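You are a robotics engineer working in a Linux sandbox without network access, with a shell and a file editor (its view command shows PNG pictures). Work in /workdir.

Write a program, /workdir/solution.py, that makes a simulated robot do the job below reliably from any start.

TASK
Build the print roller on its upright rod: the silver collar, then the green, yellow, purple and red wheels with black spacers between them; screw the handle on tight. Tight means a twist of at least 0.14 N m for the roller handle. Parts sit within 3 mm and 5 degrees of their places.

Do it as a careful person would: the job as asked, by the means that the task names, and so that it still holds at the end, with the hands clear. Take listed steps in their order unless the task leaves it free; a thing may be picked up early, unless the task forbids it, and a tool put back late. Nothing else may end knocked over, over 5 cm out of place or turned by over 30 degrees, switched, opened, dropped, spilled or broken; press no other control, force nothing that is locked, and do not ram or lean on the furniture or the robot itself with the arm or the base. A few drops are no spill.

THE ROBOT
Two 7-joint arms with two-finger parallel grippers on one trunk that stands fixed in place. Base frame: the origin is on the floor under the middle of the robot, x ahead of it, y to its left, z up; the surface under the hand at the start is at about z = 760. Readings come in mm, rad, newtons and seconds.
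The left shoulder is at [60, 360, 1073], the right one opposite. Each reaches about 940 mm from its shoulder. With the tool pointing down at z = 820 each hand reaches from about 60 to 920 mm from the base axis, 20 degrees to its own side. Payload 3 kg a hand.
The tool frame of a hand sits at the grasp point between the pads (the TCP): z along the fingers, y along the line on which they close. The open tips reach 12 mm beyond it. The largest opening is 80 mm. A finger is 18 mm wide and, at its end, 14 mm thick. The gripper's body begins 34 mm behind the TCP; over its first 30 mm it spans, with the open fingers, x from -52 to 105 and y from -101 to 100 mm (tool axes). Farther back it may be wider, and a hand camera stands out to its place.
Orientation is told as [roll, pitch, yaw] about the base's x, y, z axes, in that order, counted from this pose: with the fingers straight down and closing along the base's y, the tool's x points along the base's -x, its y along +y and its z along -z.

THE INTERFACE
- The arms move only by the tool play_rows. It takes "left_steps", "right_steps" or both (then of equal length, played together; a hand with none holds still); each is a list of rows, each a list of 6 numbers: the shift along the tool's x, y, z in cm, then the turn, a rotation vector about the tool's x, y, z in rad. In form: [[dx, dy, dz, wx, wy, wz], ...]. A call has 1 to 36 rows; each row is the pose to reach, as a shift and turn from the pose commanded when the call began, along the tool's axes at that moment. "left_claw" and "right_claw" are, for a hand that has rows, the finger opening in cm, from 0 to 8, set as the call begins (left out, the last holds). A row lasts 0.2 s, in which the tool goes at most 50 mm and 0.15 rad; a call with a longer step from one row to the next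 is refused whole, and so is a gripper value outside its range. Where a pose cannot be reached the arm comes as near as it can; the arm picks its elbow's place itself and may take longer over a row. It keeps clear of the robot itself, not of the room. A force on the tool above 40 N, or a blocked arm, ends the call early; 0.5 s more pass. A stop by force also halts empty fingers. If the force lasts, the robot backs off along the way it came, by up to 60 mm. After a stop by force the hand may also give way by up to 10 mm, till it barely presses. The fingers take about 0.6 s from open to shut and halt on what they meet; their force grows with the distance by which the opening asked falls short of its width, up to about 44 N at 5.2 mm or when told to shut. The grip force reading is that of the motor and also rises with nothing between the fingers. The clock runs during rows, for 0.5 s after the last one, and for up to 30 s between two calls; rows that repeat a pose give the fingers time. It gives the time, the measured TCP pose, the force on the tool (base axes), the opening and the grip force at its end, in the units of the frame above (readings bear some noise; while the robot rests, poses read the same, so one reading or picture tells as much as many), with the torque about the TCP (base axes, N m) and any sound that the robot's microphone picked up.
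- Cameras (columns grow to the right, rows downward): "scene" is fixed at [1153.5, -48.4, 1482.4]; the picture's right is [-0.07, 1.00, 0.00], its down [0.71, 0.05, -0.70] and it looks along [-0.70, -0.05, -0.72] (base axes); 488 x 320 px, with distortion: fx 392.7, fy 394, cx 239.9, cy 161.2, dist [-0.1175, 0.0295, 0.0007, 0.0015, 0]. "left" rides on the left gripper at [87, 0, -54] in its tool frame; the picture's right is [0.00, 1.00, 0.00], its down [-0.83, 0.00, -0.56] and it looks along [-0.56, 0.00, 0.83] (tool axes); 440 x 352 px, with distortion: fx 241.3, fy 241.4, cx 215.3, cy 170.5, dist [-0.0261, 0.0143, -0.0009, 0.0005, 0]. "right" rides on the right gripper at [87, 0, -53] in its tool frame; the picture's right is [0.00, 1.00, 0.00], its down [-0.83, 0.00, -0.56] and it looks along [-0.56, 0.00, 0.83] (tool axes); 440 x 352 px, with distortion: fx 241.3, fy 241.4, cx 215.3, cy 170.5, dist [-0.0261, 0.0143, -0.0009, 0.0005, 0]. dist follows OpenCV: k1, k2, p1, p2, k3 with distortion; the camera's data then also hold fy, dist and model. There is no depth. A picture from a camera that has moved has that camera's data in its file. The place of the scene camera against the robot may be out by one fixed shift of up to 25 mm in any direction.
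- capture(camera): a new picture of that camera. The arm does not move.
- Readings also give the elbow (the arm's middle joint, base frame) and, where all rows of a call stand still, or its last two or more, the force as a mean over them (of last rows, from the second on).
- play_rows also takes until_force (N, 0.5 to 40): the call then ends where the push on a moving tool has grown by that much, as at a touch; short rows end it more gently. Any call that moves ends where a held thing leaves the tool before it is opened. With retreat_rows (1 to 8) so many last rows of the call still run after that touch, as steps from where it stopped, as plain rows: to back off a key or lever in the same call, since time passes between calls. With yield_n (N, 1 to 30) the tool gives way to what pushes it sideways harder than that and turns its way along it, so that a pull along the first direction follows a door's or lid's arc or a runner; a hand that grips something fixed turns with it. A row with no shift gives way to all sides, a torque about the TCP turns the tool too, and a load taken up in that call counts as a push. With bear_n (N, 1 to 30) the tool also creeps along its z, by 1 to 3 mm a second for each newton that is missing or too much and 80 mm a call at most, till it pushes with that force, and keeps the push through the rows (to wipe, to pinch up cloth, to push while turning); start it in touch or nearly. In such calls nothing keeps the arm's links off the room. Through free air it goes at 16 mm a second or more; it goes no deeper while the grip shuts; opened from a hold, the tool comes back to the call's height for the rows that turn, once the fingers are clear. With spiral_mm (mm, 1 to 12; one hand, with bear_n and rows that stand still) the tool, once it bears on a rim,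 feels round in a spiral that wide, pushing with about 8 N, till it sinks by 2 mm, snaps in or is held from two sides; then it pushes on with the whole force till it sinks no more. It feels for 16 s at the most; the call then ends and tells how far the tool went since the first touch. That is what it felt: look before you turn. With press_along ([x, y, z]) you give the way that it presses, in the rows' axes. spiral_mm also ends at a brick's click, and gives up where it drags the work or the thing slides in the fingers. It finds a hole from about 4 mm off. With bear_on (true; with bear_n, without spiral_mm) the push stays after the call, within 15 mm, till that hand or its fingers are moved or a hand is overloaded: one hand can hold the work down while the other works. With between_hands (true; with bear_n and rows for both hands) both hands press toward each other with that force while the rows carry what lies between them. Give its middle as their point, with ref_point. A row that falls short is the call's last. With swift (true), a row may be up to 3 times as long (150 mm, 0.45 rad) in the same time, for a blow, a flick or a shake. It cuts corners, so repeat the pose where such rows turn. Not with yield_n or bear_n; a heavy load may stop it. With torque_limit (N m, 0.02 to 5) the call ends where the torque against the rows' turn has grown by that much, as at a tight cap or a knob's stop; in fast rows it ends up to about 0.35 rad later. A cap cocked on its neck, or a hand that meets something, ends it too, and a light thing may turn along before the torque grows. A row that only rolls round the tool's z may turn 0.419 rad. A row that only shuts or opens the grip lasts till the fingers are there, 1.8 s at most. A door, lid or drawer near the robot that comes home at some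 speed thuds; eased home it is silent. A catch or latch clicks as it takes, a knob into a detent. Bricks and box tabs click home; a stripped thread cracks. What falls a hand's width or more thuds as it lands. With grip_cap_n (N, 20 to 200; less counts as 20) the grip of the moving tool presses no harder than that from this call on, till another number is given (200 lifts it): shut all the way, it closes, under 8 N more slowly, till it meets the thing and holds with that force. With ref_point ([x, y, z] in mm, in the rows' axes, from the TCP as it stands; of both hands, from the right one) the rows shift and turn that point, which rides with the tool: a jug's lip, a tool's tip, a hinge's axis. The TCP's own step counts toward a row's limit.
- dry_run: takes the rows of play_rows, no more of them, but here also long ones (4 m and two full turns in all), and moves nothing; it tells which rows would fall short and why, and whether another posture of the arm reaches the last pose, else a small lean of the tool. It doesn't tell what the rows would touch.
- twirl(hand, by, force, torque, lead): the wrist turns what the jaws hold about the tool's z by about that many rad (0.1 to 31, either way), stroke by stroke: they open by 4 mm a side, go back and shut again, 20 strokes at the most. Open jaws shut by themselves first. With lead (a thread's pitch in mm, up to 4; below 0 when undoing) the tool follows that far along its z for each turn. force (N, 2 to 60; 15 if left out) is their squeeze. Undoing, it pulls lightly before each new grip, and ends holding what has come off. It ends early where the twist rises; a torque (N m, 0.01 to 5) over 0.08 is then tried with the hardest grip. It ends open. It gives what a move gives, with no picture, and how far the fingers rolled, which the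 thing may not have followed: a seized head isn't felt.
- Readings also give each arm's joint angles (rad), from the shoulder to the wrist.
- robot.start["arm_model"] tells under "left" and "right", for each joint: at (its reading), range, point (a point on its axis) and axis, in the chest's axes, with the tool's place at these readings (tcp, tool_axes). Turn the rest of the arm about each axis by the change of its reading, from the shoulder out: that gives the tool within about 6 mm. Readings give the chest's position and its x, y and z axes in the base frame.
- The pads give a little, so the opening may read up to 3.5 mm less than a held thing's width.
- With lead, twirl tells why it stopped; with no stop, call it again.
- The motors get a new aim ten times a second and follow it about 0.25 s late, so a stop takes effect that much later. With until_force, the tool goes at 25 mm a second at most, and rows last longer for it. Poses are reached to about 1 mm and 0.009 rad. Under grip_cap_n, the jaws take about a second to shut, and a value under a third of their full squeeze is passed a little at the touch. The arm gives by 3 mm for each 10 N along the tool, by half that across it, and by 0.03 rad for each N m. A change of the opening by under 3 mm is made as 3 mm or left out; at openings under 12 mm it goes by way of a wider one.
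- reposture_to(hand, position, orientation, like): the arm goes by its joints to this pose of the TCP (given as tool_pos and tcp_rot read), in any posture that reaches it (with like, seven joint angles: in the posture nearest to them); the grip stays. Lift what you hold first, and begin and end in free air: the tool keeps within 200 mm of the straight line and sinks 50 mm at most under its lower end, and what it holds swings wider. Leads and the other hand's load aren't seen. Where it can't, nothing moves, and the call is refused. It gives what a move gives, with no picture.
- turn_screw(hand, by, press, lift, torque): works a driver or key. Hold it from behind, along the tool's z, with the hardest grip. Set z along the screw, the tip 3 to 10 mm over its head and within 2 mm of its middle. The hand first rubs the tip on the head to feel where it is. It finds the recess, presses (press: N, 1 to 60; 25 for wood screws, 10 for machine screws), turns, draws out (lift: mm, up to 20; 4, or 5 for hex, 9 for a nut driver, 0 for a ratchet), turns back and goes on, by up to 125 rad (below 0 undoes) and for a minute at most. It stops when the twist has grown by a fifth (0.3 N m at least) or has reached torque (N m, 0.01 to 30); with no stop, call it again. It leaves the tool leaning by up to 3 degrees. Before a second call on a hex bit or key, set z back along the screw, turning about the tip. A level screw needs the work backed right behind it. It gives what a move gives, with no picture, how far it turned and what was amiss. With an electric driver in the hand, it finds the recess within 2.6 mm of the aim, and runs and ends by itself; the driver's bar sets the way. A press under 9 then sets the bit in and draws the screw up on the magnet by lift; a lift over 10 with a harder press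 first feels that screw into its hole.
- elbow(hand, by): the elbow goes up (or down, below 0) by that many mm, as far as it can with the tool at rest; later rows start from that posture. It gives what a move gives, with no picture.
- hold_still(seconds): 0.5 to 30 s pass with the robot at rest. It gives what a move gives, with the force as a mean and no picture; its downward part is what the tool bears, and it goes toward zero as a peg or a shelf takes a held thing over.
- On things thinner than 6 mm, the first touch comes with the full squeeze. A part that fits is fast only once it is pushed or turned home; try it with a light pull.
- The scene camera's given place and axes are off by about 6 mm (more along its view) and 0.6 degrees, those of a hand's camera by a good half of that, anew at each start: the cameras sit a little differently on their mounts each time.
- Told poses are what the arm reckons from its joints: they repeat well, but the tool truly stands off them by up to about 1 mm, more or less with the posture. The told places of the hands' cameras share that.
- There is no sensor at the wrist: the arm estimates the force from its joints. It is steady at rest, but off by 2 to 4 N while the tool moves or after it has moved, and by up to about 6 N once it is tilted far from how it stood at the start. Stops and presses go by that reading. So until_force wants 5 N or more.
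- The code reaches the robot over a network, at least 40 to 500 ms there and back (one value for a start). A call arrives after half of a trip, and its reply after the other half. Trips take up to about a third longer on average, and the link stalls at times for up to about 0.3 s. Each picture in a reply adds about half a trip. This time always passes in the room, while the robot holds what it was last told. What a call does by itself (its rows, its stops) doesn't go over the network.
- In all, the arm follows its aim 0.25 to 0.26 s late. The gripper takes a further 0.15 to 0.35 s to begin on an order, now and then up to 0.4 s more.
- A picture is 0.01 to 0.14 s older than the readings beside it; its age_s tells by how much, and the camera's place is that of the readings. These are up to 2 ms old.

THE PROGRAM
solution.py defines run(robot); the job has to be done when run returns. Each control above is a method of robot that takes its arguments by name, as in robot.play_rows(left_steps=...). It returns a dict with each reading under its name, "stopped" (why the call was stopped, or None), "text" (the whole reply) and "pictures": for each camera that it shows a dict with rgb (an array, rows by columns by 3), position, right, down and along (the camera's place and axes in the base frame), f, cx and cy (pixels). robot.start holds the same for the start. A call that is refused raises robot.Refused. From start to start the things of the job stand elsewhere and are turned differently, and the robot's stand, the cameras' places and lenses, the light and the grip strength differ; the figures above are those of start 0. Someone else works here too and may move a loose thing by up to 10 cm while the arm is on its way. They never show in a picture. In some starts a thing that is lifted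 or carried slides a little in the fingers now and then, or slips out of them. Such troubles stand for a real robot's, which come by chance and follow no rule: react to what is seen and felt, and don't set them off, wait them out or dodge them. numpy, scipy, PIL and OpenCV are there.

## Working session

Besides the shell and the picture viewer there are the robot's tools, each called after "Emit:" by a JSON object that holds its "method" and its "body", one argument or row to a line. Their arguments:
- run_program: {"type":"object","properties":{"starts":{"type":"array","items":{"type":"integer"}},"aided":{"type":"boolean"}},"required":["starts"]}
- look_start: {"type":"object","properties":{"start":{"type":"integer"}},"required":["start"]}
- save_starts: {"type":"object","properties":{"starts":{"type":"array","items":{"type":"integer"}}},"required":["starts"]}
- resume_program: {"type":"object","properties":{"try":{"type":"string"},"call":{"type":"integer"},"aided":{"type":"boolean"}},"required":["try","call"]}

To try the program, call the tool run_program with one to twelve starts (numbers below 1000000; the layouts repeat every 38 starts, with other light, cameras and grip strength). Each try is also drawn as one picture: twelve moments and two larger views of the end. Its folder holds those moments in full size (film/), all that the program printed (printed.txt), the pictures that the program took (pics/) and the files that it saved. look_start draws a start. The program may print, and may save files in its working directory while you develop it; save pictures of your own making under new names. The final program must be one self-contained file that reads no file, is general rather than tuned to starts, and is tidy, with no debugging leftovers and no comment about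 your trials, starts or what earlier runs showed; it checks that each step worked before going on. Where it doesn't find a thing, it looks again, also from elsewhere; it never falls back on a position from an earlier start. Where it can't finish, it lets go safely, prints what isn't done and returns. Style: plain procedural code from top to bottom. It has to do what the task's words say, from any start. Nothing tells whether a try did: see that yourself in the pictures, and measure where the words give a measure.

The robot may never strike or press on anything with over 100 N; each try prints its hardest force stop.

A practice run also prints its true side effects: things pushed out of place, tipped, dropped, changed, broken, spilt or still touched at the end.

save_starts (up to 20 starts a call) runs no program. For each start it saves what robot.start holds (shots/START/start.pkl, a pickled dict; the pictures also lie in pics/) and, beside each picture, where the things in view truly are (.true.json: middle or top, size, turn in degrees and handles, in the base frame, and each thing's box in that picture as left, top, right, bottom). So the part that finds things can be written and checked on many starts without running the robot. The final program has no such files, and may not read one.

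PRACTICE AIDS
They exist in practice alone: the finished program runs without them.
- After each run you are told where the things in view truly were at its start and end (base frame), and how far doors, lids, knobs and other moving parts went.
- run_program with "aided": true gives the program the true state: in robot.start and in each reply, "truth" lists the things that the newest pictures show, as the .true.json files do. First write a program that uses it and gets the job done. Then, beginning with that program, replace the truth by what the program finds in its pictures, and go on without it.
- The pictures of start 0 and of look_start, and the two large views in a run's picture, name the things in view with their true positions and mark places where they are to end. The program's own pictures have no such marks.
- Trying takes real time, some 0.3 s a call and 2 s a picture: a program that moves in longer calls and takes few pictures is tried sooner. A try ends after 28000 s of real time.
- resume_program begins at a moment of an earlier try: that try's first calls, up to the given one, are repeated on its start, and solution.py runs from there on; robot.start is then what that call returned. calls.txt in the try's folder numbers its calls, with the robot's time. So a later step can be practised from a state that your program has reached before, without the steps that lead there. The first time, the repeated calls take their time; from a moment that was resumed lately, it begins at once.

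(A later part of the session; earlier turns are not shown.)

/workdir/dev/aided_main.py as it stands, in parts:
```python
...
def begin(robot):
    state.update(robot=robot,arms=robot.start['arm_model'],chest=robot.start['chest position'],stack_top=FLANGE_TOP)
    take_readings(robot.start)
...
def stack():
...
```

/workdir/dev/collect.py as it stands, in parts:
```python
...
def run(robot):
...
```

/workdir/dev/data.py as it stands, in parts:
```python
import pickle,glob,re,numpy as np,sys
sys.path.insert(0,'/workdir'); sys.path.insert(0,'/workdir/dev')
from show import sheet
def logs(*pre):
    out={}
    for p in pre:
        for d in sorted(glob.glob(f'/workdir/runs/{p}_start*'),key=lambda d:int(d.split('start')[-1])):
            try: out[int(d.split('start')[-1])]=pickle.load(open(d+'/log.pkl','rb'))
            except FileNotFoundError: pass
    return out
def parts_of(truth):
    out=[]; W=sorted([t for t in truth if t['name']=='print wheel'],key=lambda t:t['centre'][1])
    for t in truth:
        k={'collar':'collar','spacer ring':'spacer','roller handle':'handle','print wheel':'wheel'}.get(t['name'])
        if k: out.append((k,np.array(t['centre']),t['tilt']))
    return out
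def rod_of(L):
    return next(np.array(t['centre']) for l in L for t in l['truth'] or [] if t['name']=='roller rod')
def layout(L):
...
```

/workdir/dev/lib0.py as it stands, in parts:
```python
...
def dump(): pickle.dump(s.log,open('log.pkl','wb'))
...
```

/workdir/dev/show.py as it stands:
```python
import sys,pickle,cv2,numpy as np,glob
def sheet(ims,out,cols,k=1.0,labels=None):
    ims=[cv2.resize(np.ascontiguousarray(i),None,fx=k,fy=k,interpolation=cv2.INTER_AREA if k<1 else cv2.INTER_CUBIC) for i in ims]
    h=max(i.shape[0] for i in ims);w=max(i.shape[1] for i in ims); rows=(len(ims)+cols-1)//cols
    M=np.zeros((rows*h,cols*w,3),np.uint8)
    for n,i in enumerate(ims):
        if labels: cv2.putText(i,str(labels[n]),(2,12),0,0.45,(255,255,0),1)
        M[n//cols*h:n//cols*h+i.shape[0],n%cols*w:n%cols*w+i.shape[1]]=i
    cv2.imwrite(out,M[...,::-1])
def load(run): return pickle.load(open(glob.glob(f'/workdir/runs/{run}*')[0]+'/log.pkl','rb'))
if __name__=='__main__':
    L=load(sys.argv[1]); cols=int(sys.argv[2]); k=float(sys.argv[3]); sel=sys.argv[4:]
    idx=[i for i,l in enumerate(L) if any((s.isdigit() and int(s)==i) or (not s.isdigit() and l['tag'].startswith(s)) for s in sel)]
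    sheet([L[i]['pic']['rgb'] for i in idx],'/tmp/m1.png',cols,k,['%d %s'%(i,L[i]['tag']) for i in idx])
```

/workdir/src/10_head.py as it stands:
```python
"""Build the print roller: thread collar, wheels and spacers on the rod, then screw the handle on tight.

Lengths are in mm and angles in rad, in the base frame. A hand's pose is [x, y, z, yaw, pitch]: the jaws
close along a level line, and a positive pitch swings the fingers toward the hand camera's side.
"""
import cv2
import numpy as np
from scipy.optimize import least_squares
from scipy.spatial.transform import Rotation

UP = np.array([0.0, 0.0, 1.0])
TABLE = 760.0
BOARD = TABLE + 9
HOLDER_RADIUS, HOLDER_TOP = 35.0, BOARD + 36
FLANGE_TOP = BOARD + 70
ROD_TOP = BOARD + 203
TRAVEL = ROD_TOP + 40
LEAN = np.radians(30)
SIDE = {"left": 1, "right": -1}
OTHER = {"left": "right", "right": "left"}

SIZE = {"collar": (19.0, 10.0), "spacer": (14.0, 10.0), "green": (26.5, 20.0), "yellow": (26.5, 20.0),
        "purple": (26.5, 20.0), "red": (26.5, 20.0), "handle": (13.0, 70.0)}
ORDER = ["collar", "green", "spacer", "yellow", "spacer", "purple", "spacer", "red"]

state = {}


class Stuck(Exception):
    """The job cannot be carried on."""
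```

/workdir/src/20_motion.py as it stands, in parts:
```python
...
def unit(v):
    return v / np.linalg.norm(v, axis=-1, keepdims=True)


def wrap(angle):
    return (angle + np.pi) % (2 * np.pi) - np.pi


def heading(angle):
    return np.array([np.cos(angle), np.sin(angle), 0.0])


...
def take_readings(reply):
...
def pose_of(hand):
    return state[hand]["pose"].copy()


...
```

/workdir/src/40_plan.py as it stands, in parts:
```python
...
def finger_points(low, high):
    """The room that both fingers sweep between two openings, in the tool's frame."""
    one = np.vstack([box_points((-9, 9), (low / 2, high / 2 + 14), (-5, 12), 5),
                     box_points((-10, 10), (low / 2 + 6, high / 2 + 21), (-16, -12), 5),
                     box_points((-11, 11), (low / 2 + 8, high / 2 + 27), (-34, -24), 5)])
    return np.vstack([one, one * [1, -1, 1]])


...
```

View /tmp/m1.png

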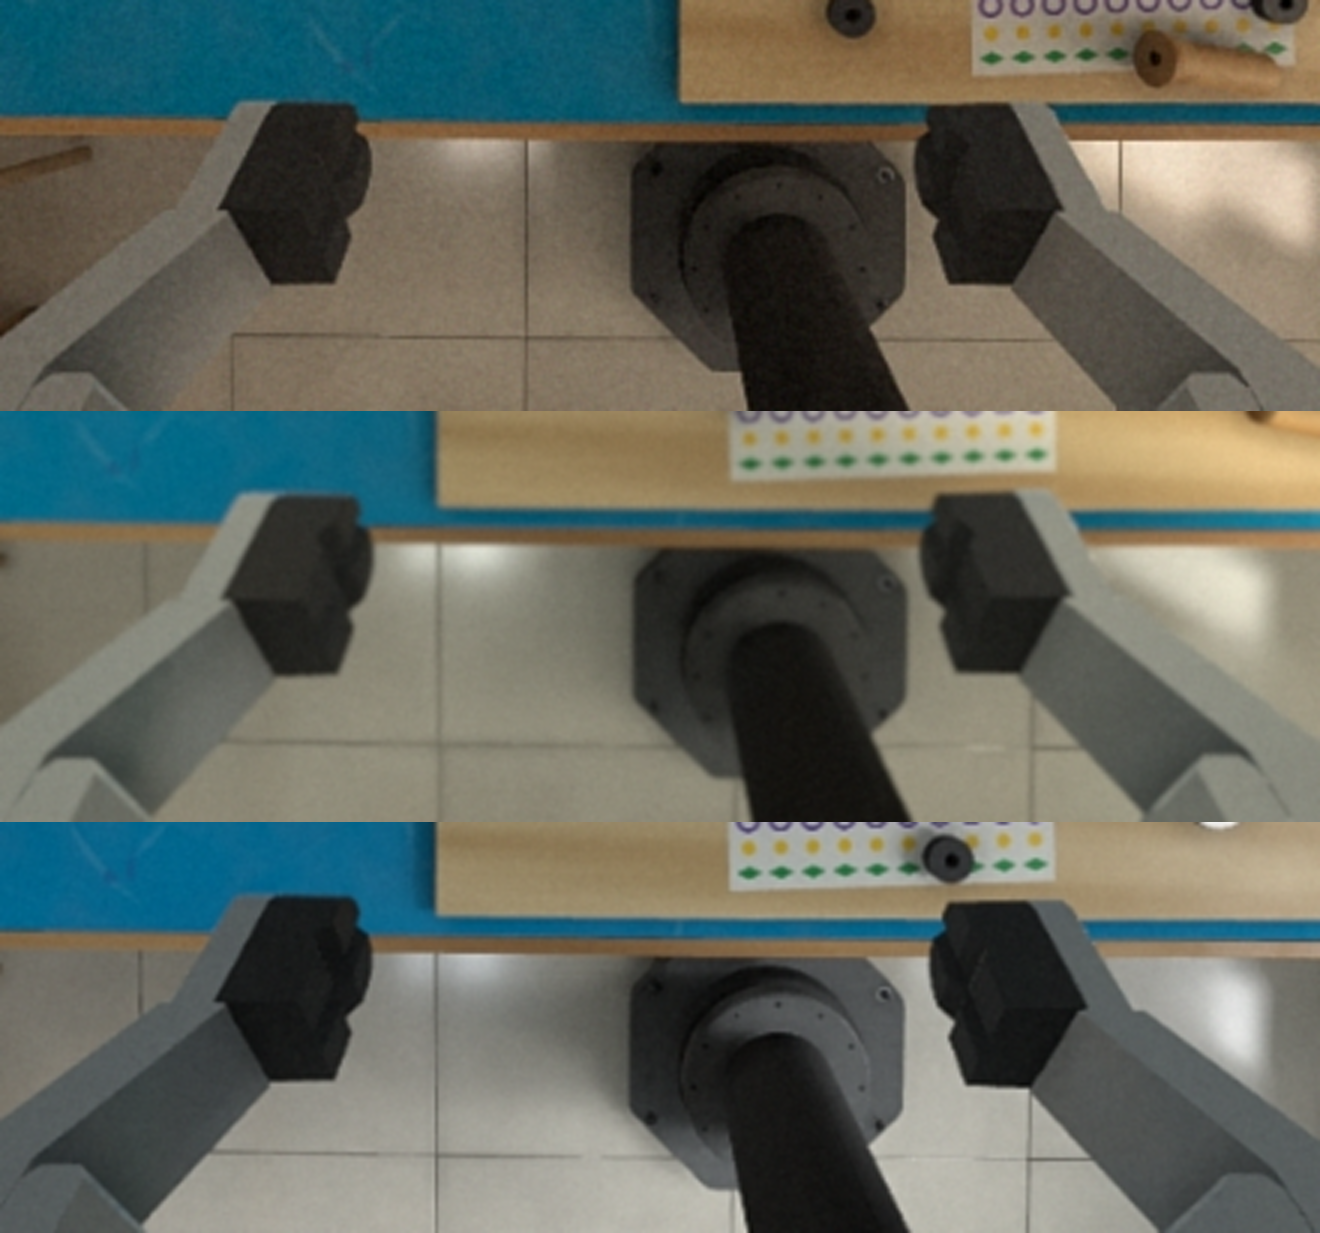

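```bash
cd /workdir; cat > src/30_vision.py <<'EOF'


# ---------------------------------------------------------------- seeing

def project(view, points):
    local = (points - view["eye"]) @ view["axes"]
    return local[..., :2] / np.maximum(local[..., 2:], 1.0) * view["focal"] + view["middle"]


def sample(image, pixels):
    """The image's values at pixel places; 0 outside it."""
    flat = pixels.reshape(-1, pixels.shape[-2], 2).astype(np.float32)
    return cv2.remap(image, flat, None, cv2.INTER_LINEAR).reshape(pixels.shape[:-1] + image.shape[2:])


def cover(view, points):
    """Mark what lies behind a convex body as hidden."""
    hull = cv2.convexHull(np.clip(project(view, points), -3000, 3000).astype(np.int32))
    cv2.fillConvexPoly(view["open"], hull, 0.0)


def view_of(hand, picture):
    """A picture without lens distortion, with its colour slopes at two scales."""
    lens = np.array([[picture["f"], 0, picture["cx"]], [0, picture["fy"], picture["cy"]], [0, 0, 1]])
    rgb = np.asarray(picture["rgb"], np.float32) / 255
    maps = cv2.initUndistortRectifyMap(lens, np.array(picture["dist"]), None, lens, rgb.shape[1::-1], cv2.CV_32FC1)
    rgb = np.clip(cv2.remap(rgb, *maps, cv2.INTER_CUBIC, borderMode=cv2.BORDER_REPLICATE), 0, 1)
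    slopes = []
    for blur in (1.8, 0.7):
        smooth = cv2.GaussianBlur(np.log(rgb + 0.12), (0, 0), blur)
        slopes.append([cv2.Scharr(smooth, -1, *order, scale=(blur + 0.8) / 32) for order in ((1, 0), (0, 1))])
    return {"rgb": rgb, "slopes": slopes, "open": np.ones(rgb.shape[:2], np.float32),
            "focal": np.diag(lens)[:2], "middle": lens[:2, 2],
            "eye": picture["position"] + state[hand]["axes"] @ state[hand].get("mount", np.zeros(3)),
            "axes": np.array([picture["right"], picture["down"], picture["along"]]).T}


def edge_score(view, points, tangents, weights, fine):
    """How well the picture's edges follow each of many outlines, from 0 to 1."""
    pixels = project(view, points)
    along = unit(project(view, points + 0.2 * tangents) - pixels + 1e-9).astype(np.float32)
    right, down = (sample(slope, pixels) for slope in view["slopes"][fine])
    across = np.linalg.norm(down * along[..., :1] - right * along[..., 1:], axis=-1)
    lengthwise = np.linalg.norm(right * along[..., :1] + down * along[..., 1:], axis=-1)
    strength = np.maximum(across - lengthwise, 0)
    seen = weights * sample(view["open"], pixels)
    return (seen * strength / (strength + 0.08)).sum(-1) / np.maximum(seen.sum(-1), 0.6 * weights.sum(-1) + 1e-9)


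def search(score, spread, doubt=0.01):
    """The small change that scores best, by a narrowing random search, and its score."""
    random = np.random.default_rng(1)
    best, shape = np.zeros(len(spread)), np.eye(len(spread))
    for stage in range(10):
        tries = best + random.standard_normal((120 if stage else 300, len(spread))) @ shape.T
        tries[0] = best
        values = score(tries * spread, stage > 2) - doubt * (tries ** 2).sum(1)
        order = np.argsort(-values)
        best, near = tries[order[0]], tries[order[:12]] - tries[order[0]]
        shape = np.linalg.cholesky(0.5 * near.T @ near / 12 + 0.15 * shape @ shape.T)
    return best * spread, values[order[0]]


def straight_edges(corners):
    """Points and directions along lines given by their ends."""
    starts, ends = np.array(corners, float).transpose(1, 0, 2)
    points = starts + np.linspace(0.1, 0.9, 12)[:, None, None] * (ends - starts)
    return points.reshape(-1, 3), np.tile(unit(ends - starts), (12, 1))


def outline(shape, centres, axes, eye):
    """The edges of a turned part in many poses: points, directions and whether the eye sees them."""
    height = ((eye - centres) * axes).sum(1, keepdims=True)
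    toward = eye - centres - height * axes + 1e-6
    away = np.linalg.norm(toward, axis=1, keepdims=True)
    pieces = []
    for radius, bore, low, high in shape:
        for ring in filter(None, (radius, bore)):
            turn = np.linspace(0, 2 * np.pi, int(9 * np.sqrt(ring)), endpoint=False)
            pieces += [(ring, turn, end, 0.0) for end in (low, high)]
        graze = np.arccos(radius / np.maximum(away, radius))
        line = np.linspace(low, high, int((high - low) / 3) + 2)[1:-1]
        pieces += [(radius, side * graze, line, 1.0) for side in (-1, 1)]
    ring, turn, z, straight = np.concatenate([np.broadcast_arrays(*piece, away)[:4] for piece in pieces], axis=2)
    x, y = ring * np.cos(turn), ring * np.sin(turn)
    dx, dy, dz = away - x, -y, height - z + 1e-6
    seen = np.ones(x.shape, bool)
    for radius, bore, low, high in shape:
        enter, leave = np.sort(np.clip([(low + 0.3 - z) / dz, (high - 0.3 - z) / dz], 0, 1), axis=0)
        nearest = np.clip(-(x * dx + y * dy) / (dx * dx + dy * dy + 1e-9), enter, leave)
        least, first, last = (np.hypot(x + t * dx, y + t * dy) for t in (nearest, enter, leave))
        seen &= ~((leave > enter) & (least < radius - 0.1) & (np.maximum(first, last) > bore + 0.1))
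    frame = np.stack([toward / away, np.cross(axes, toward / away), axes], axis=1)
    tangents = np.stack([-np.sin(turn) * (1 - straight), np.cos(turn) * (1 - straight), straight], axis=2)
    return centres[:, None] + np.stack([x, y, z], axis=2) @ frame, tangents @ frame, seen


def square_to(axis):
    """Two directions at right angles to an axis; the first is level."""
    level = unit(np.cross(axis, UP) + [1e-6, 0, 0])
    return np.array([level, np.cross(axis, level)])


def fit(views, shape, centre, axis, shift, rise=0.0, tilt=(0.0, 0.0)):
    """The pose near the given one in which a turned part best fits the pictures: centre, axis and score."""
    sight = unit(views[0]["eye"] - centre)
    ways = np.vstack([np.eye(3)[:2], sight / max(sight[2], 0.4)])

    def poses(changes):
        return centre + changes[:, :3] @ ways, unit(axis + changes[:, 3:] @ square_to(axis))

    def score(changes, fine):
        return np.mean([edge_score(view, *outline(shape, *poses(changes), view["eye"]), fine) for view in views], axis=0)

    change, value = search(score, np.r_[shift, shift, rise, tilt])
    centres, axes = poses(change[None])
    return centres[0], axes[0], value
EOF
cat >> dev/data.py <<'EOF'
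def load_code(*files):
    import types
    m=types.ModuleType('S'); exec(compile(''.join(open('/workdir/'+f).read() for f in files),'S','exec'),m.__dict__); return m
def setup(S,l):
    S.take_readings(l['read'])
EOF
cat > /tmp/pad.py <<'EOF'
import sys; sys.path.insert(0,'/workdir/dev')
from data import *
from scipy.optimize import minimize
S=load_code('src/10_head.py','src/20_motion.py','src/30_vision.py')
D=logs('016','017'); V=[]
for s,L in D.items():
    for l in L:
        if l['tag']=='high':
            setup(S,l); h=l['cam']; v=S.view_of(h,l['pic']); A=S.state[h]['axes']; p=S.pose_of(h)[:3]
            v['eye']=(v['eye']-p)@A; v['axes']=A.T@v['axes']; v['gap']=S.state[h]['gap']; v['s']=(s,h); V.append(v)
def unproj(v,uv,x):
    d=v['axes']@np.r_[(np.array(uv)-v['middle'])/v['focal'],1]; return v['eye']+d*(x-v['eye'][0])/d[0]
v=V[0]; C=[]
for uv,x in [((275,103),9),((355,104),9),((222,209),9),((273,283),-9),((335,283),-9)]:
    q=unproj(v,(uv[0]/3,215+uv[1]/3),x); C.append([x,abs(q[1])-40,q[2]])
C=np.array(C); print(C.round(1),v['eye'])
def edges(C,gap):
    E=np.array([[C[0],C[1]],[C[0],C[2]],[C[2],C[3]],[C[3],C[4]]])+[0,gap/2,0]
    return S.straight_edges(np.vstack([E,E*[1,-1,1]]))
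for it in range(4):
    T=[]
    for v in V:
        P,t=edges(C,v['gap'])
        d,val=S.search(lambda c,f:S.edge_score(v,P-c[:,None],t,np.ones((1,len(P))),f),np.full(3,2.0),0.002); T.append(np.r_[d,val])
    T=np.array(T); print(T.mean(0).round(2),T.std(0).round(2),T[:,3].min().round(2))
    def f(x):
        c=C.copy(); c[:,1:]=x.reshape(5,2); tot=0
        for v,d in zip(V,T):
            P,t=edges(c,v['gap']); tot-=S.edge_score(v,(P-d[:3])[None],t,np.ones((1,len(P))),1)[0]
        return tot+0.02*((c-C)**2).sum()
    r=minimize(f,C[:,1:].ravel(),method='Powell',options=dict(maxiter=3,xtol=0.02)); C[:,1:]=r.x.reshape(5,2); print(C.round(2).tolist())
for v,d in zip(V,T): print(v['s'],v['eye'].round(1),d.round(2))
EOF
python3 /tmp/pad.py
```

```text
[[ 9.   7.7  6.4]
 [ 9.  -2.6  6.2]
 [ 9.   7.6 -7.9]
 [-9.   7.4 -7.2]
 [-9.  -0.5 -7.2]] [ 8.68000369e+01  7.56299784e-02 -5.36715742e+01]
[-2.31  0.67 -1.57  0.85] [2.53 2.2  3.28 0.08] 0.41
[[9.0, 7.91, 6.45], [9.0, -2.54, 6.27], [9.0, 7.8, -7.25], [-9.0, 7.42, -7.54], [-9.0, -0.34, -7.32]]
[-2.2   0.65 -1.57  0.86] [2.54 2.24 3.29 0.08] 0.42
[[9.0, 7.91, 6.45], [9.0, -2.54, 6.3], [9.0, 7.8, -7.25], [-9.0, 7.42, -7.54], [-9.0, -0.19, -7.32]]
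[-2.19  0.65 -1.57  0.86] [2.54 2.24 3.29 0.08] 0.42
[[9.0, 7.91, 6.45], [9.0, -2.54, 6.3], [9.0, 7.8, -7.25], [-9.0, 7.42, -7.54], [-9.0, -0.2, -7.32]]
[-2.19  0.65 -1.57  0.86] [2.54 2.24 3.29 0.08] 0.42
[[9.0, 7.91, 6.45], [9.0, -2.54, 6.3], [9.0, 7.8, -7.25], [-9.0, 7.42, -7.54], [-9.0, -0.19, -7.32]]
(1, 'left') [ 86.8   0.1 -53.7] [-0.21  0.61  0.43  0.9 ]
(1, 'right') [ 86.9   0.1 -53.4] [ 0.66  2.75 -7.9   0.86]
(2, 'left') [ 86.4  -0.4 -53. ] [-3.95  0.81  1.09  0.88]
(2, 'right') [ 86.4  -0.6 -54.2] [ 0.52  5.07 -4.59  0.86]
(3, 'left') [ 86.7   0.2 -53.5] [-4.99 -0.43 -0.6   0.89]
(3, 'right') [ 86.9   0.1 -53. ] [ 1.13 -2.15 -4.69  0.87]
(9, 'left') [ 86.6  -0.6 -53.6] [-2.4   0.46 -1.09  0.86]
(9, 'right') [ 86.7   0.5 -53.9] [-1.99 -0.61 -5.63  0.84]
(0, 'left') [ 86.8  -0.2 -53.5] [-1.04 -1.31 -2.82  0.88]
(0, 'right') [ 86.6   0.6 -53.8] [-1.58 -0.37 -7.27  0.88]
(4, 'left') [ 86.5   0.4 -53.7] [-7.59  1.22  0.69  0.88]
(4, 'right') [ 86.8   1.  -53.6] [0.37 2.05 0.6  0.9 ]
(6, 'left') [ 87.4  -0.4 -52.4] [-9.85 -0.78  0.63  0.84]
(6, 'right') [ 87.2  -0.5 -53.2] [ 1.65  2.11 -1.95  0.88]
(7, 'left') [ 86.7  -0.2 -53.7] [-5.06 -0.33  0.13  0.87]
(7, 'right') [ 86.6  -0.2 -53.7] [-0.52  1.55 -3.74  0.9 ]
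(10, 'left') [ 86.5   0.  -53.5] [-2.73 -2.91 -1.07  0.89]
(10, 'right') [ 87.2   0.3 -53.6] [-2.18  2.75 -6.02  0.88]
(12, 'left') [ 86.9  -0.2 -53.4] [-0.24  0.94 -1.25  0.91]
(12, 'right') [ 87.1  -0.1 -53.8] [-0.82  4.5   2.06  0.89]
(14, 'left') [ 86.7  -0.7 -53.2] [-2.66  1.58 -3.34  0.88]
(14, 'right') [ 87.6   0.1 -54. ] [-1.35  0.76 -5.4   0.89]
(16, 'left') [ 86.6  -0.6 -53.7] [-4.43  3.04  1.05  0.89]
(16, 'right') [ 87.2   1.  -53.2] [-5.26  0.48  1.57  0.89]
(18, 'left') [ 86.6   0.8 -53.6] [-1.37 -5.01  0.57  0.42]
(18, 'right') [ 87.    1.  -53.6] [-0.98 -0.1   1.02  0.9 ]
(19, 'left') [ 86.6  -0.  -53.5] [-2.22  2.85  0.04  0.88]
(19, 'right') [ 87.    0.2 -53.7] [-4.4  -1.42  2.76  0.89]
(22, 'left') [ 86.7  -0.5 -53.4] [-2.26  2.86 -0.33  0.87]
(22, 'right') [ 86.6   0.3 -53.9] [-1.1  -1.02 -3.42  0.86]
(24, 'left') [ 86.6  -0.7 -53.2] [ 0.86  4.02 -7.82  0.87]
(24, 'right') [ 87.    0.1 -53.5] [-4.14 -3.07  6.06  0.85]
```

```bash
cd /workdir; sed -i 's/    random = np.random.default_rng(1)\n//' src/30_vision.py; python3 - <<'EOF'
import re
s=open('/workdir/src/30_vision.py').read()
s=s.replace("    random = np.random.default_rng(1)\n","").replace("random.standard_normal","RANDOM.standard_normal")
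s+='''

def calibrate(hand, picture):
    """Find how the camera sits on its mount from the edges of the finger pads."""
    view = view_of(hand, picture)
    corners = PAD_CORNERS + [0, state[hand]["gap"] / 2, 0]
    sides = corners[[[0, 1], [0, 2], [2, 3], [3, 4]]]
    points, tangents = (v @ state[hand]["axes"].T for v in straight_edges(np.vstack([sides, sides * [1, -1, 1]])))

    def score(changes, fine):
        moved = pose_of(hand)[:3] + points - (changes @ state[hand]["axes"].T)[:, None]
        return edge_score(view, moved, tangents, np.ones(moved.shape[:2]), fine)

    change, value = max((search(score, np.full(3, 4.0), 0.004) for _ in range(4)), key=lambda found: found[1])
    if value > 0.65:
        state[hand]["mount"] = change
    return value
'''
open('/workdir/src/30_vision.py','w').write(s)
s=open('/workdir/src/10_head.py').read()
s=s.replace("state = {}","PAD_CORNERS = np.array([[9, 7.9, 9.55], [9, -2.5, 9.4], [9, 7.8, -4.15], [-9, 7.4, -4.45], [-9, -0.2, -4.2]])\nRANDOM = np.random.default_rng(1)\n\nstate = {}")
open('/workdir/src/10_head.py','w').write(s)
EOF
cat >> dev/data.py <<'EOF'
def calib(S,L):
    S.state.clear(); out=[]
    for l in L:
        if l['tag']=='high': setup(S,l); out.append(S.calibrate(l['cam'],l['pic']))
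    return out
EOF
cat > /tmp/bias.py <<'EOF'
import sys,time; sys.path.insert(0,'/workdir/dev')
from data import *
import collections,cv2
S=load_code('src/10_head.py','src/20_motion.py','src/30_vision.py')
D=logs('016','017'); R=[]; prof=collections.defaultdict(list); M=[]
SH={'spacer':[(14,4.5,-5,5)],'collar':[(19,4.5,-5,5)]}
t0=time.time();n=0
for s,L in D.items():
    c=calib(S,L); P=layout(L); M+=[np.r_[S.state[h]['mount'],v] for h,v in zip(('left','right'),c)]
    for l in L:
        if not l['tag'].startswith('pre') and l['tag']!='low': continue
        setup(S,l); h=l['cam']; v=S.view_of(h,l['pic'])
        for k,c,t in P:
            if k=='handle' or t>2 or not any(np.linalg.norm(c-q[1])<1.5 for q in parts_of(l['truth'])): continue
            uv=S.project(v,c)
            if not(50<uv[0]<390 and 50<uv[1]<260) or (uv[1]>200 and abs(uv[0]-220)>30): continue
            sh=SH.get(k,[(25,4.5,-10,10)])
            c2,a,val=S.fit([v],sh,c,S.UP,2.0); n+=1
            A=S.state[h]['axes']; d=v['eye']-c
            R.append((k,l['tag'][:3],c2-c,d,A,val))
            if d[2]<175:
                rr=np.arange(2,31,0.25); a=np.linspace(0,2*np.pi,90)[:,None]
                X=c2+np.stack([rr*np.cos(a),rr*np.sin(a),0*rr*a+sh[0][3]],-1)
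                im=S.sample(np.log(v['rgb']+0.1),S.project(v,X)); prof[k if k in SH else 'wheel'].append(np.median(np.linalg.norm(np.gradient(im,axis=1),axis=2),0))
print('t',(time.time()-t0)/n); M=np.array(M); print(M.mean(0),M.std(0),M.min(0))
for k,p in prof.items():
    p=np.mean(p,0); pk=[i for i in range(1,len(p)-1) if p[i]>p[i-1] and p[i]>p[i+1] and p[i]>0.15*p.max()]; print(k,[(2+0.25*i,round(p[i],3)) for i in pk])
for kinds in(('spacer','collar'),('green','red','yellow','purple')):
  for tag in('pre','low'):
    Q=[r for r in R if r[0] in kinds and r[1]==tag]
    A=np.vstack([(np.c_[np.eye(2),-r[3][:2]/r[3][2]])@r[4] for r in Q]); b=np.concatenate([r[2][:2] for r in Q])
    x=np.linalg.lstsq(A,b,rcond=None)[0]; print(kinds[0],tag,len(Q),'bias',x.round(2),'rms',b.std().round(2),'->',(b-A@x).std().round(2),'max',abs(b-A@x).max().round(1),'score',np.percentile([r[5] for r in Q],[0,10,50]).round(2))
EOF
python3 /tmp/bias.py
```

```text
t 0.0611423028975117
[-2.41616422  0.79851492  1.6464097   0.88558372] [2.77975331 2.01185841 3.45257492 0.01435721] [-9.91601035 -3.08397246 -4.85376443  0.85509043]
collar [(4.0, np.float32(0.238)), (5.25, np.float32(0.072)), (18.75, np.float32(0.081))]
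spacer [(4.25, np.float32(0.117)), (13.5, np.float32(0.149)), (16.0, np.float32(0.026))]
wheel [(3.75, np.float32(0.201)), (24.5, np.float32(0.089))]
spacer pre 88 bias [-2.3  -0.    1.94] rms 0.9 -> 0.63 max 2.4 score [0.51 0.6  0.68]
spacer low 99 bias [-1.88  0.27  1.52] rms 1.17 -> 0.94 max 2.7 score [0.59 0.68 0.73]
green pre 53 bias [-2.72  0.04  2.93] rms 1.56 -> 0.85 max 2.6 score [0.56 0.6  0.65]
green low 152 bias [-2.17  0.12  1.91] rms 1.5 -> 0.99 max 3.6 score [0.62 0.66 0.72]
```

```bash
cd /workdir; python3 - <<'EOF'
import numpy as np
s=open('/workdir/src/30_vision.py').read()
s=s.replace("""    slopes = []
    for blur in (1.8, 0.7):
        smooth = cv2.GaussianBlur(np.log(rgb + 0.12), (0, 0), blur)
        slopes.append([cv2.Scharr(smooth, -1, *order, scale=(blur + 0.8) / 32) for order in ((1, 0), (0, 1))])
""","""    level = cv2.GaussianBlur(rgb, (0, 0), 4) + 0.12
    slopes = [[cv2.Scharr(cv2.GaussianBlur(rgb, (0, 0), blur), -1, *order, scale=(blur + 0.8) / 32) / level
               for order in ((1, 0), (0, 1))] for blur in (1.8, 0.7)]
""")
open('/workdir/src/30_vision.py','w').write(s)
C=np.array([[9, 7.9, 9.55], [9, -2.5, 9.4], [9, 7.8, -4.15], [-9, 7.4, -4.45], [-9, -0.2, -4.2]])+[2.3,40,-1.9]
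e=np.array([86.8,0,-53.5]); d=C-e; C=e+d*((np.array([9,9,9,-9,-9])-e[0])/d[:,0])[:,None]-[0,40,0]; print(C.round(2).tolist())
s=open('/tmp/pad.py').read()
s=s.replace("C=np.array(C);","C=np.array(%s);"%C.round(2).tolist()).replace("d,val=S.search(lambda c,f:S.edge_score(v,P-c[:,None],t,np.ones((1,len(P))),f),np.full(3,2.0),0.002)","d,val=max((S.search(lambda c,f:S.edge_score(v,P-c[:,None],t,np.ones((1,len(P))),f),np.full(3,4.0),0.002) for _ in range(3)),key=lambda r:r[1])").replace("range(4)","range(2)").replace("for v,d in zip(V,T): print(v['s'],v['eye'].round(1),d.round(2))","")
s+='''
import re
s=open('/workdir/src/10_head.py').read()
s=re.sub(r"PAD_CORNERS = .*","PAD_CORNERS = np.array(%s)"%C.round(1).tolist(),s); open('/workdir/src/10_head.py','w').write(s)
'''
open('/tmp/pad.py','w').write(s)
EOF
python3 /tmp/pad.py; sed -i "s/SH={'spacer':\[(14,4.5,-5,5)\],'collar':\[(19,4.5,-5,5)\]}/SH={'spacer':[(13.9,4.2,-5,5)],'collar':[(18.9,4.2,-5,5)]}/; s/(25,4.5,-10,10)/(24.8,4.2,-10,10)/; s/np.log(v\['rgb'\]+0.1)/v['rgb']/" /tmp/bias.py; python3 /tmp/bias.py
```

```text
[[9.0, 9.36, 9.51], [9.0, -1.36, 9.36], [9.0, 9.26, -4.6], [-9.0, 8.57, -5.19], [-9.0, 0.78, -4.93]]
[[ 9.   9.4  9.5]
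 [ 9.  -1.4  9.4]
 [ 9.   9.3 -4.6]
 [-9.   8.6 -5.2]
 [-9.   0.8 -4.9]] [ 8.68000369e+01  7.56299784e-02 -5.36715742e+01]
[-0.18  0.82 -0.22  0.88] [2.87 2.07 3.55 0.01] 0.85
[[9.0, 9.31, 9.54], [9.0, -1.34, 9.38], [9.0, 9.32, -4.6], [-9.0, 8.5, -5.19], [-9.0, 0.93, -5.0]]
[-0.16  0.82 -0.23  0.88] [2.87 2.07 3.55 0.01] 0.85
[[9.0, 9.31, 9.54], [9.0, -1.34, 9.38], [9.0, 9.32, -4.6], [-9.0, 8.5, -5.19], [-9.0, 1.08, -5.0]]
t 0.060308795986753524
[-0.18704719  0.82460675 -0.22543983  0.87948114] [2.85381157 2.06873449 3.54415101 0.01371319] [-7.88995122 -3.16434173 -6.91631286  0.84452524]
collar [(4.25, np.float32(0.086)), (5.25, np.float32(0.04)), (19.0, np.float32(0.041))]
spacer [(4.5, np.float32(0.024)), (13.75, np.float32(0.057)), (16.5, np.float32(0.012)), (18.0, np.float32(0.011))]
wheel [(4.25, np.float32(0.069)), (24.75, np.float32(0.041))]
spacer pre 89 bias [-0.15  0.02  0.15] rms 0.63 -> 0.63 max 2.3 score [0.49 0.61 0.69]
spacer low 100 bias [-0.03  0.23  0.06] rms 0.93 -> 0.92 max 2.7 score [0.59 0.67 0.72]
green pre 55 bias [-0.64 -0.01  0.75] rms 0.81 -> 0.74 max 2.3 score [0.56 0.6  0.69]
green low 152 bias [-0.32  0.15  0.36] rms 0.98 -> 0.97 max 3.4 score [0.62 0.67 0.72]
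```

```bash
cd /workdir; python3 - <<'EOF'
s=open('/workdir/src/10_head.py').read()
s=s.replace('''ORDER = [''','''# What the camera sees of each part: turned sections along its axis as (radius, bore, from, to).
SHAPE = {"collar": [(18.9, 4.3, -5, 5)], "spacer": [(13.8, 4.4, -5, 5)],
         "handle": [(17.0, 4.3, -35, -30), (13.0, 0, -30, 35)],
         **{colour: [(24.8, 4.2, -10, 10)] for colour in ("green", "yellow", "purple", "red")}}
ORDER = [''').replace("HOLDER_RADIUS,","BOARD_HALF = np.array([118.0, 280.0])\nROD_OFFSET = 70.0\nHOLDER_RADIUS,").replace("RANDOM =","CELL = 1.5\nRANDOM =")
open('/workdir/src/10_head.py','w').write(s)
EOF
cat > src/35_find.py <<'EOF'


def colour_masks(rgb):
    hue, saturation, value = cv2.split(cv2.cvtColor(cv2.GaussianBlur(rgb, (0, 0), 0.7), cv2.COLOR_RGB2HSV))

    def tinted(middle, width, least, most=1.0):
        return (np.abs((hue - middle + 180) % 360 - 180) < width) & (saturation > least) & (saturation <= most)

    masks = {"green": tinted(140, 25, 0.45), "yellow": tinted(46, 15, 0.7), "purple": tinted(262, 28, 0.4),
             "red": tinted(0, 14, 0.55), "mat": tinted(196, 24, 0.55), "handle": tinted(32, 18, 0.24, 0.76),
             "collar": (saturation < 0.25) & (value > 0.16),
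             "spacer": (value < 0.45) & (saturation * value < 0.09) & (value < 0.7 * np.median(value))}
    return {kind: mask.astype(np.float32) for kind, mask in masks.items()}


def look(hand):
    """Take a picture with a hand's camera; what its fingers hide is marked."""
    picture = state["robot"].capture(camera=hand)["pictures"][hand]
    if "mount" not in state[hand] and state[hand]["gap"] > 75:
        calibrate(hand, picture)
    view = view_of(hand, picture)
    view["masks"] = colour_masks(view["rgb"])
    for finger in np.split(finger_points(state[hand]["gap"], state[hand]["gap"]), 2):
        cover(view, pose_of(hand)[:3] + finger @ state[hand]["axes"].T)
    return view


def roller_shape():
    """The holder, the rod and what is on it, with heights counted from the rod's top."""
    sections = [(HOLDER_RADIUS, BOARD, HOLDER_TOP), (13, HOLDER_TOP, FLANGE_TOP - 5), (17, FLANGE_TOP - 5, FLANGE_TOP)]
    for kind in state["built"]:
        sections.append((SHAPE[kind][0][0], sections[-1][2], sections[-1][2] + SIZE[kind][1]))
    sections.append((4, sections[-1][2], max(ROD_TOP, sections[-1][2] + 1)))
    return [(radius, 0, low - ROD_TOP, high - ROD_TOP) for radius, low, high in sections]


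def without_roller(view):
    view = {**view, "open": view["open"].copy()}
    for radius, _, low, high in roller_shape():
        ring = state["rod"] + (radius + 1.5) * np.array([heading(angle) for angle in np.arange(0, 6.3, 0.3)])
        cover(view, np.vstack([ring + low * UP, ring + high * UP]))
    return view


def grid(centre, half, cell=CELL):
    """Level points in rows along x and columns along y."""
    return np.moveaxis(np.mgrid[-half[0]:half[0]:cell, -half[1]:half[1]:cell], 0, -1) + centre[:2]


def from_above(view, image, points, height):
    return sample(image, project(view, np.dstack([points, np.full(points.shape[:2], height)])))


def bare_mat(views, points, height):
    """Where any picture shows the mat, and where any shows the place at all."""
    seen = np.array([from_above(view, view["open"], points, height) > 0.99 for view in views])
    mat = np.array([from_above(view, view["masks"]["mat"], points, height) > 0.5 for view in views])
    return (seen & mat).any(0), seen.any(0)


def find_board(views):
    """The middle of the work board and its turn, or None."""
    points = grid(np.array([650.0, 0.0]), (450, 600), 3)
    mat, seen = bare_mat(views, points, BOARD)
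    solid = cv2.morphologyEx((seen & ~mat).astype(np.uint8), cv2.MORPH_OPEN,
                             cv2.getStructuringElement(cv2.MORPH_ELLIPSE, (27, 27)))
    for contour in cv2.findContours(solid, cv2.RETR_EXTERNAL, cv2.CHAIN_APPROX_SIMPLE)[0]:
        middle, size, turn = cv2.minAreaRect(points[contour[:, 0, 1], contour[:, 0, 0]].astype(np.float32))
        if np.abs(np.sort(size) - 2 * BOARD_HALF).max() < 40:
            return fit_board(views, np.array(middle), wrap(2 * np.radians(turn + 90 * (size[0] > size[1]))) / 2, 8.0)
    return None


def fit_board(views, middle, turn, shift):
    corners = np.array([[1, 1, 0], [1, -1, 0], [-1, -1, 0], [-1, 1, 0]]) * np.r_[BOARD_HALF, 0]
    points, tangents = straight_edges(corners[[[0, 1], [1, 2], [2, 3], [3, 0]]], 40)

    def score(changes, fine):
        turned = Rotation.from_rotvec((turn + changes[:, 2:]) * UP).as_matrix().transpose(0, 2, 1)
        moved = points @ turned + np.c_[middle + changes[:, :2], np.full(len(changes), BOARD)][:, None]
        return sum(edge_score(view, moved, tangents @ turned, np.ones(moved.shape[:2]), fine) for view in views)

    change, _ = search(score, np.array([shift, shift, shift / 400]))
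    return middle + change[:2], turn + change[2]


def find_rod(views):
    """The rod's top, from the outline of the holder and the rod near one of the board's long edges."""
    middle, turn = state["board"]
    guesses = [np.r_[middle, ROD_TOP] + side * ROD_OFFSET * heading(turn) for side in (1, -1)]
    top, _, score = max((fit(views, roller_shape(), guess, UP, 4.0) for guess in guesses), key=lambda found: found[2])
    return top if score > 0.3 else None


def beyond_board(points):
    """How far points lie outside the board's edges, along its short and its long side, and these two directions."""
    middle, turn = state["board"]
    ways = np.array([heading(turn), heading(turn + np.pi / 2)])
    local = (points[..., :2] - middle) @ ways[:, :2].T
    return np.abs(local) - BOARD_HALF, np.sign(local)[..., None] * ways


def at_rest(kind, place):
    """Centre and axis of a disc at a place: flat on the board, flat on the table or leaning on the board's edge."""
    radius, _, _, half = SHAPE[kind][0]
    outside, ways = beyond_board(place)
    tilts = np.linspace(np.arcsin((BOARD - TABLE) / (1.0 * radius)), np.arcsin((BOARD - TABLE) / (2 * radius)), 20)
    offsets = ((BOARD - TABLE) / np.sin(tilts) - radius) * np.cos(tilts) + half * np.sin(tilts)
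    if not 0 < outside.max() < offsets[-1]:
        return np.r_[place[:2], (BOARD if outside.max() <= 0 else TABLE) + half], UP
    tilt = np.interp(outside.max(), offsets, tilts)
    return (np.r_[place[:2], TABLE + radius * np.sin(tilt) + half * np.cos(tilt)],
            UP * np.cos(tilt) + ways[outside.argmax()] * np.sin(tilt))


def judged(view, kind, centre, axis, edges):
    """A fitted part, scored by its edges and by how much of it has its colour."""
    core = [(0.7 * radius, 0, 0.85 * low, 0.85 * high) for radius, _, low, high in SHAPE[kind]]
    pixels = project(view, outline(core, centre[None], axis[None], view["eye"])[0])
    seen = sample(view["open"], pixels)
    colour = (sample(view["masks"][kind], pixels) * seen).sum() / max(seen.sum(), 1)
    return {"kind": kind, "centre": centre, "axis": axis, "score": edges * min(1.0, colour / 0.85) ** 2,
            "seen": seen.mean(), "range": np.linalg.norm(view["eye"] - centre)}


def fit_loose(view, kind, centre, axis, shift):
    """Fit a part that lies about near a place; for the handle, axis is either way along it."""
    if kind == "handle":
        ends = [centre + t * axis for t in (-30, 0, 30)]
        height = np.mean([BOARD if beyond_board(end)[0].max() < 0 else TABLE for end in ends]) + 15
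        fits = [fit([view], SHAPE[kind], np.r_[centre[:2], height], unit(way * axis * [1, 1, 0] - 0.06 * UP), shift, 2.0,
                    (0.06, 0.05)) for way in (1, -1)]
    else:
        centre = fit([view], SHAPE[kind], *at_rest(kind, centre), shift)[0]
        outside, ways = beyond_board(centre)
        poses = [at_rest(kind, centre + by * ways[outside.argmax()]) for by in (-3, 0, 3)]
        fits = [fit([view], SHAPE[kind], np.r_[centre[:2], height], np.array(axis), 1.5, 0.7, [0.06 * (axis[2] < 1)] * 2)
                for height, *axis in {(place[2], *axis) for place, axis in poses}]
    return judged(view, kind, *max(fits, key=lambda found: found[2]))


def peaks(response, least, apart, most=5):
    response = response.copy()
    for _ in range(most):
        place = np.unravel_index(response.argmax(), response.shape)
        if response[place] < least:
            return
        yield place
        cv2.circle(response, (int(place[1]), int(place[0])), int(apart / CELL), 0.0, -1)


def mean_over(image, kernel):
    return cv2.filter2D(image, -1, kernel.astype(np.float32) / kernel.sum())


def disc_guesses(view, kind):
    radius, length = SHAPE[kind][0][0], SIZE[kind][1]
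    points, distance = state["area"], np.linalg.norm(grid(np.zeros(2), (40.5, 42)), axis=2)
    mask = from_above(view, view["masks"][kind] * view["open"], points, BOARD + length / 2)
    inside = mean_over(mask, (distance > 5) & (distance < radius - 2))
    around = mean_over(mask, (distance > radius + 4) & (distance < radius + 10))
    response = (inside - 0.6 * around) * (inside > 0.55) * state["on_table"]
    return [(np.r_[points[place], BOARD], UP) for place in peaks(response, 0.42, radius)]


def handle_guesses(view):
    """Places where two parallel edges have plain wood between them."""
    points, offsets = state["area"], grid(np.zeros(2), (36, 37.5))
    rgb = from_above(view, cv2.GaussianBlur(view["rgb"], (0, 0), 0.6), points, BOARD + 12)
    seen = cv2.erode(from_above(view, view["open"], points, BOARD + 12), np.ones((3, 3)))
    wood = from_above(view, view["masks"]["handle"], points, BOARD + 12) * seen
    slopes = np.stack([cv2.Scharr(rgb, -1, *order, scale=1 / 32) / (rgb + 0.12) for order in ((0, 1), (1, 0))], axis=3)
    angles, responses = np.linspace(0, np.pi, 24, endpoint=False), []
    for angle in angles:
        ways = np.float32([heading(angle)[:2], heading(angle + np.pi / 2)[:2]]).T
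        lengthwise, across = np.linalg.norm((slopes.reshape(-1, 2) @ ways).reshape(slopes.shape), axis=2).transpose(2, 0, 1)
        strength = np.maximum(across - lengthwise, 0) * seen
        strength /= strength + 0.05
        u, v = (offsets @ ways).transpose(2, 0, 1)
        one, other = (mean_over(strength, (np.abs(u) < 30) & (np.abs(v - side) < 1.5)) for side in (-13, 13))
        responses.append(np.minimum(one, other) * mean_over(wood, (np.abs(u) < 30) & (np.abs(v) < 9)) ** 4)
    responses = np.array(responses) * state["on_table"]
    return [(np.r_[points[place], BOARD], heading(angles[responses[:, place[0], place[1]].argmax()]))
            for place in peaks(responses.max(0), 0.15, 20, 3)]


def find_parts(view, kinds):
    """The loose parts of these kinds that a picture shows."""
    view = without_roller(view)
    found = [fit_loose(view, kind, centre, axis, 3.0 + 2 * (kind == "handle")) for kind in set(kinds)
             for centre, axis in (handle_guesses(view) if kind == "handle" else disc_guesses(view, kind))]
    return [part for part in found if part["score"] > 0.25]


def mark_table(views):
    """Note where the table is around the board."""
    points = state["area"] = grid(state["board"][0] + [50, 0], (240, 540))
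    mat = cv2.morphologyEx(bare_mat(views, points, TABLE)[0].astype(np.uint8), cv2.MORPH_OPEN, np.ones((4, 4)))
    table = cv2.fillConvexPoly(np.zeros_like(mat), cv2.convexHull(cv2.findNonZero(mat)), 1)
    state["on_table"] = cv2.dilate(table, np.ones((13, 13))).astype(np.float32)
EOF
python3 - <<'EOF'
s=open('/workdir/src/30_vision.py').read()
s=s.replace("def straight_edges(corners):","def straight_edges(corners, count=12):").replace("np.linspace(0.1, 0.9, 12)","np.linspace(0.1, 0.9, count)").replace("(12, 1))","(count, 1))")
open('/workdir/src/30_vision.py','w').write(s)
EOF
cat >> dev/data.py <<'EOF'
SRC=['src/10_head.py','src/20_motion.py','src/30_vision.py','src/35_find.py','src/40_plan.py']
class Fake:
    def capture(s,camera): return {'pictures':{camera:s.pic}}
def see(S,l):
    setup(S,l); f=Fake(); f.pic=l['pic']; S.state['robot']=f; return S.look(l['cam'])
def draw(S,v,parts,k=2):
    import cv2
    im=cv2.resize((v['rgb']*255*(0.6+0.4*v['open'][...,None])).astype(np.uint8),None,fx=k,fy=k,interpolation=cv2.INTER_CUBIC)
    for p in parts:
        P,t,w=S.outline(p.get('shape') or S.SHAPE[p['kind']],p['centre'][None],p['axis'][None],v['eye'])
        for u in (S.project(v,P[w])+0.5)*k: cv2.circle(im,(int(u[0]),int(u[1])),0 if k<3 else 1,(255,0,255),-1)
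        u=S.project(v,p['centre'])*k; cv2.putText(im,'%s %.2f'%(p['kind'][:2],p['score']),(int(u[0])+10,int(u[1])),0,0.45,(255,255,255),1)
    return im
def start(S,L):
    S.state.clear(); S.state['built']=[]
    V=[see(S,l) for l in L if l['tag']=='high']
    S.state['board']=S.find_board(V); S.state['rod']=S.find_rod(V); S.mark_table(V); return V
EOF
cat > /tmp/det.py <<'EOF'
import sys,time; sys.path.insert(0,'/workdir/dev')
from data import *
import cv2; cv2.setNumThreads(1)
from multiprocessing import Pool
S=load_code(*SRC); D=logs('016','017')
def job(s):
    L=D[s]; t0=time.time(); V=start(S,L); rod=rod_of(L); P=layout(L); rows=[]
    msg='%d board %s %.2f rod %s %.2f'%(s,(S.state['board'][0]-rod[:2]+[70,0]).round(1),np.degrees(S.state['board'][1]),(S.state['rod']-rod)[:2].round(1),S.fit(V,S.roller_shape(),S.state['rod'],S.UP,1.)[2])
    for i,l in enumerate(L):
        if l['tag'] not in('high','low'): continue
        v=see(S,l)
        for f in S.find_parts(v,S.SIZE):
            m=[(np.linalg.norm((c-f['centre'])[:2]),j) for j,(k,c,t) in enumerate(P) if k==f['kind']]; e,j=min(m)
            rows.append((s,i,l['tag'],f,e,j,P[j]))
    return msg+' t %.0f'%(time.time()-t0),rows,P
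if __name__=='__main__':
    R=Pool(2).map(job,list(D)); pickle.dump(R,open('/tmp/det.pkl','wb'))
    for msg,rows,P in R:
        print(msg,'| best true:',' '.join('%s%.2f/%d'%(k[0],max([r[3]['score'] for r in rows if r[5]==j and r[4]<7]+[0]),len([r for r in rows if r[5]==j and r[4]<7])) for j,(k,c,t) in enumerate(P)),'| false:',' '.join('%s%.2f'%(r[3]['kind'][0],r[3]['score']) for r in sorted([r for r in rows if r[4]>=7],key=lambda r:-r[3]['score'])[:5]))
EOF
time python3 /tmp/det.py
```

```text
multiprocessing.pool.RemoteTraceback: 
"""
Traceback (most recent call last):
  File "/tmp/det.py", line 7, in job
    L=D[s]; t0=time.time(); V=start(S,L); rod=rod_of(L); P=layout(L); rows=[]
                              ~~~~~^^^^^
  File "/workdir/dev/data.py", line 53, in start
    S.state['board']=S.find_board(V); S.state['rod']=S.find_rod(V); S.mark_table(V); return V
                                                     ~~~~~~~~~~^^^
  File "S", line 401, in find_rod
TypeError: cannot unpack non-iterable NoneType object
"""

The above exception was the direct cause of the following exception:

Traceback (most recent call last):
  File "/tmp/det.py", line 17, in <module>
    R=Pool(2).map(job,list(D)); pickle.dump(R,open('/tmp/det.pkl','wb'))
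TypeError: cannot unpack non-iterable NoneType object

real	5m8.790s
user	9m49.742s
sys	0m2.540s
```

```bash
cd /workdir; cat > /tmp/bd.py <<'EOF'
import sys,time; sys.path.insert(0,'/workdir/dev')
from data import *
import cv2,cProfile,pstats
S=load_code(*SRC); D=logs('016','017'); ims=[];lab=[]
for s,L in D.items():
    S.state.clear(); S.state['built']=[]
    V=[see(S,l) for l in L if l['tag']=='high']; b=S.find_board(V); rod=rod_of(L)
    if b is None:
        points=S.grid(np.array([650.0, 0.0]), (450, 600), 3); mat,seen=S.bare_mat(V,points,769)
        ims+=[draw(S,v,[],1) for v in V]+[np.dstack([seen*255,mat*255,mat*0]).astype(np.uint8)[::-1,::-1]]; lab+=[s]*3; print(s,'none',rod)
    else:
        S.state['board']=b; r=S.find_rod(V); print(s,(b[0]-rod[:2]+[70,0]).round(1),np.degrees(b[1]).round(2),r is not None and (r-rod)[:2].round(1),r is not None and S.fit(V,S.roller_shape(),r,S.UP,1.)[2].round(2))
sheet(ims[:6],'/tmp/m1.png',3,1,lab)
L=D[1]; start(S,L); v=see(S,[l for l in L if l['tag']=='low'][2])
cProfile.run('S.find_parts(v,S.SIZE)','/tmp/prof'); pstats.Stats('/tmp/prof').sort_stats('tottime').print_stats(8)
EOF
python3 /tmp/bd.py | cut -c1-150
```

```text
1 [ 0.8 -0.1] -0.31 [ 0.9 -0.2] 0.45
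2 [-0.9  1.9] 0.04 [-1.1  1.8] 0.48
3 [0.7 1.2] 0.03 [1.9 2.9] 0.49
9 [1.9 0.4] -0.03 [2.3 0.3] 0.49
0 [ 0.9 -0.9] 0.05 [1.  0.3] 0.5
4 [ 0.2 -0.4] 0.13 [ 0.1 -0. ] 0.48
6 [-0.4  0.6] -0.1 [-0.2  0.8] 0.45
7 [-0.2  0.4] -0.21 [0.1 0.4] 0.45
10 [1.7 0.8] -0.06 [1.3 0.9] 0.42
12 none [595.  50. 870.]
14 [ 0.1 -0.2] 0.02 [-0.2 -1.6] 0.42
16 [1.3 1. ] -0.44 [0.7 0.2] 0.47
18 [1.6 0.3] -0.05 [3.  3.3] 0.45
19 [-1.6 -0.3] 0.09 [-1.4 -0.1] 0.51
22 [-0.5 -1.7] 0.24 [-0.4 -1.4] 0.45
24 [ 0.3 -2.4] -0.01 [ 0.4 -0.6] 0.39
Tue Dec 29 17:25:01 2026    /tmp/prof

         283012 function calls in 4.105 seconds

   Ordered by: internal time
   List reduced from 152 to 8 due to restriction <8>

   ncalls  tottime  percall  cumtime  percall filename:lineno(function)
       84    0.904    0.011    0.904    0.011 {filter2D}
     3994    0.652    0.000    0.652    0.000 {method 'reduce' of 'numpy.ufunc' objects}
        1    0.541    0.541    1.760    1.760 S:478(handle_guesses)
      315    0.463    0.001    1.151    0.004 S:249(outline)
      628    0.384    0.001    0.384    0.001 S:185(project)
      378    0.306    0.001    0.306    0.001 {method 'sort' of 'numpy.ndarray' objects}
     1512    0.190    0.000    0.190    0.000 S:269(<genexpr>)
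      300    0.119    0.000    0.897    0.003 S:217(edge_score)
```

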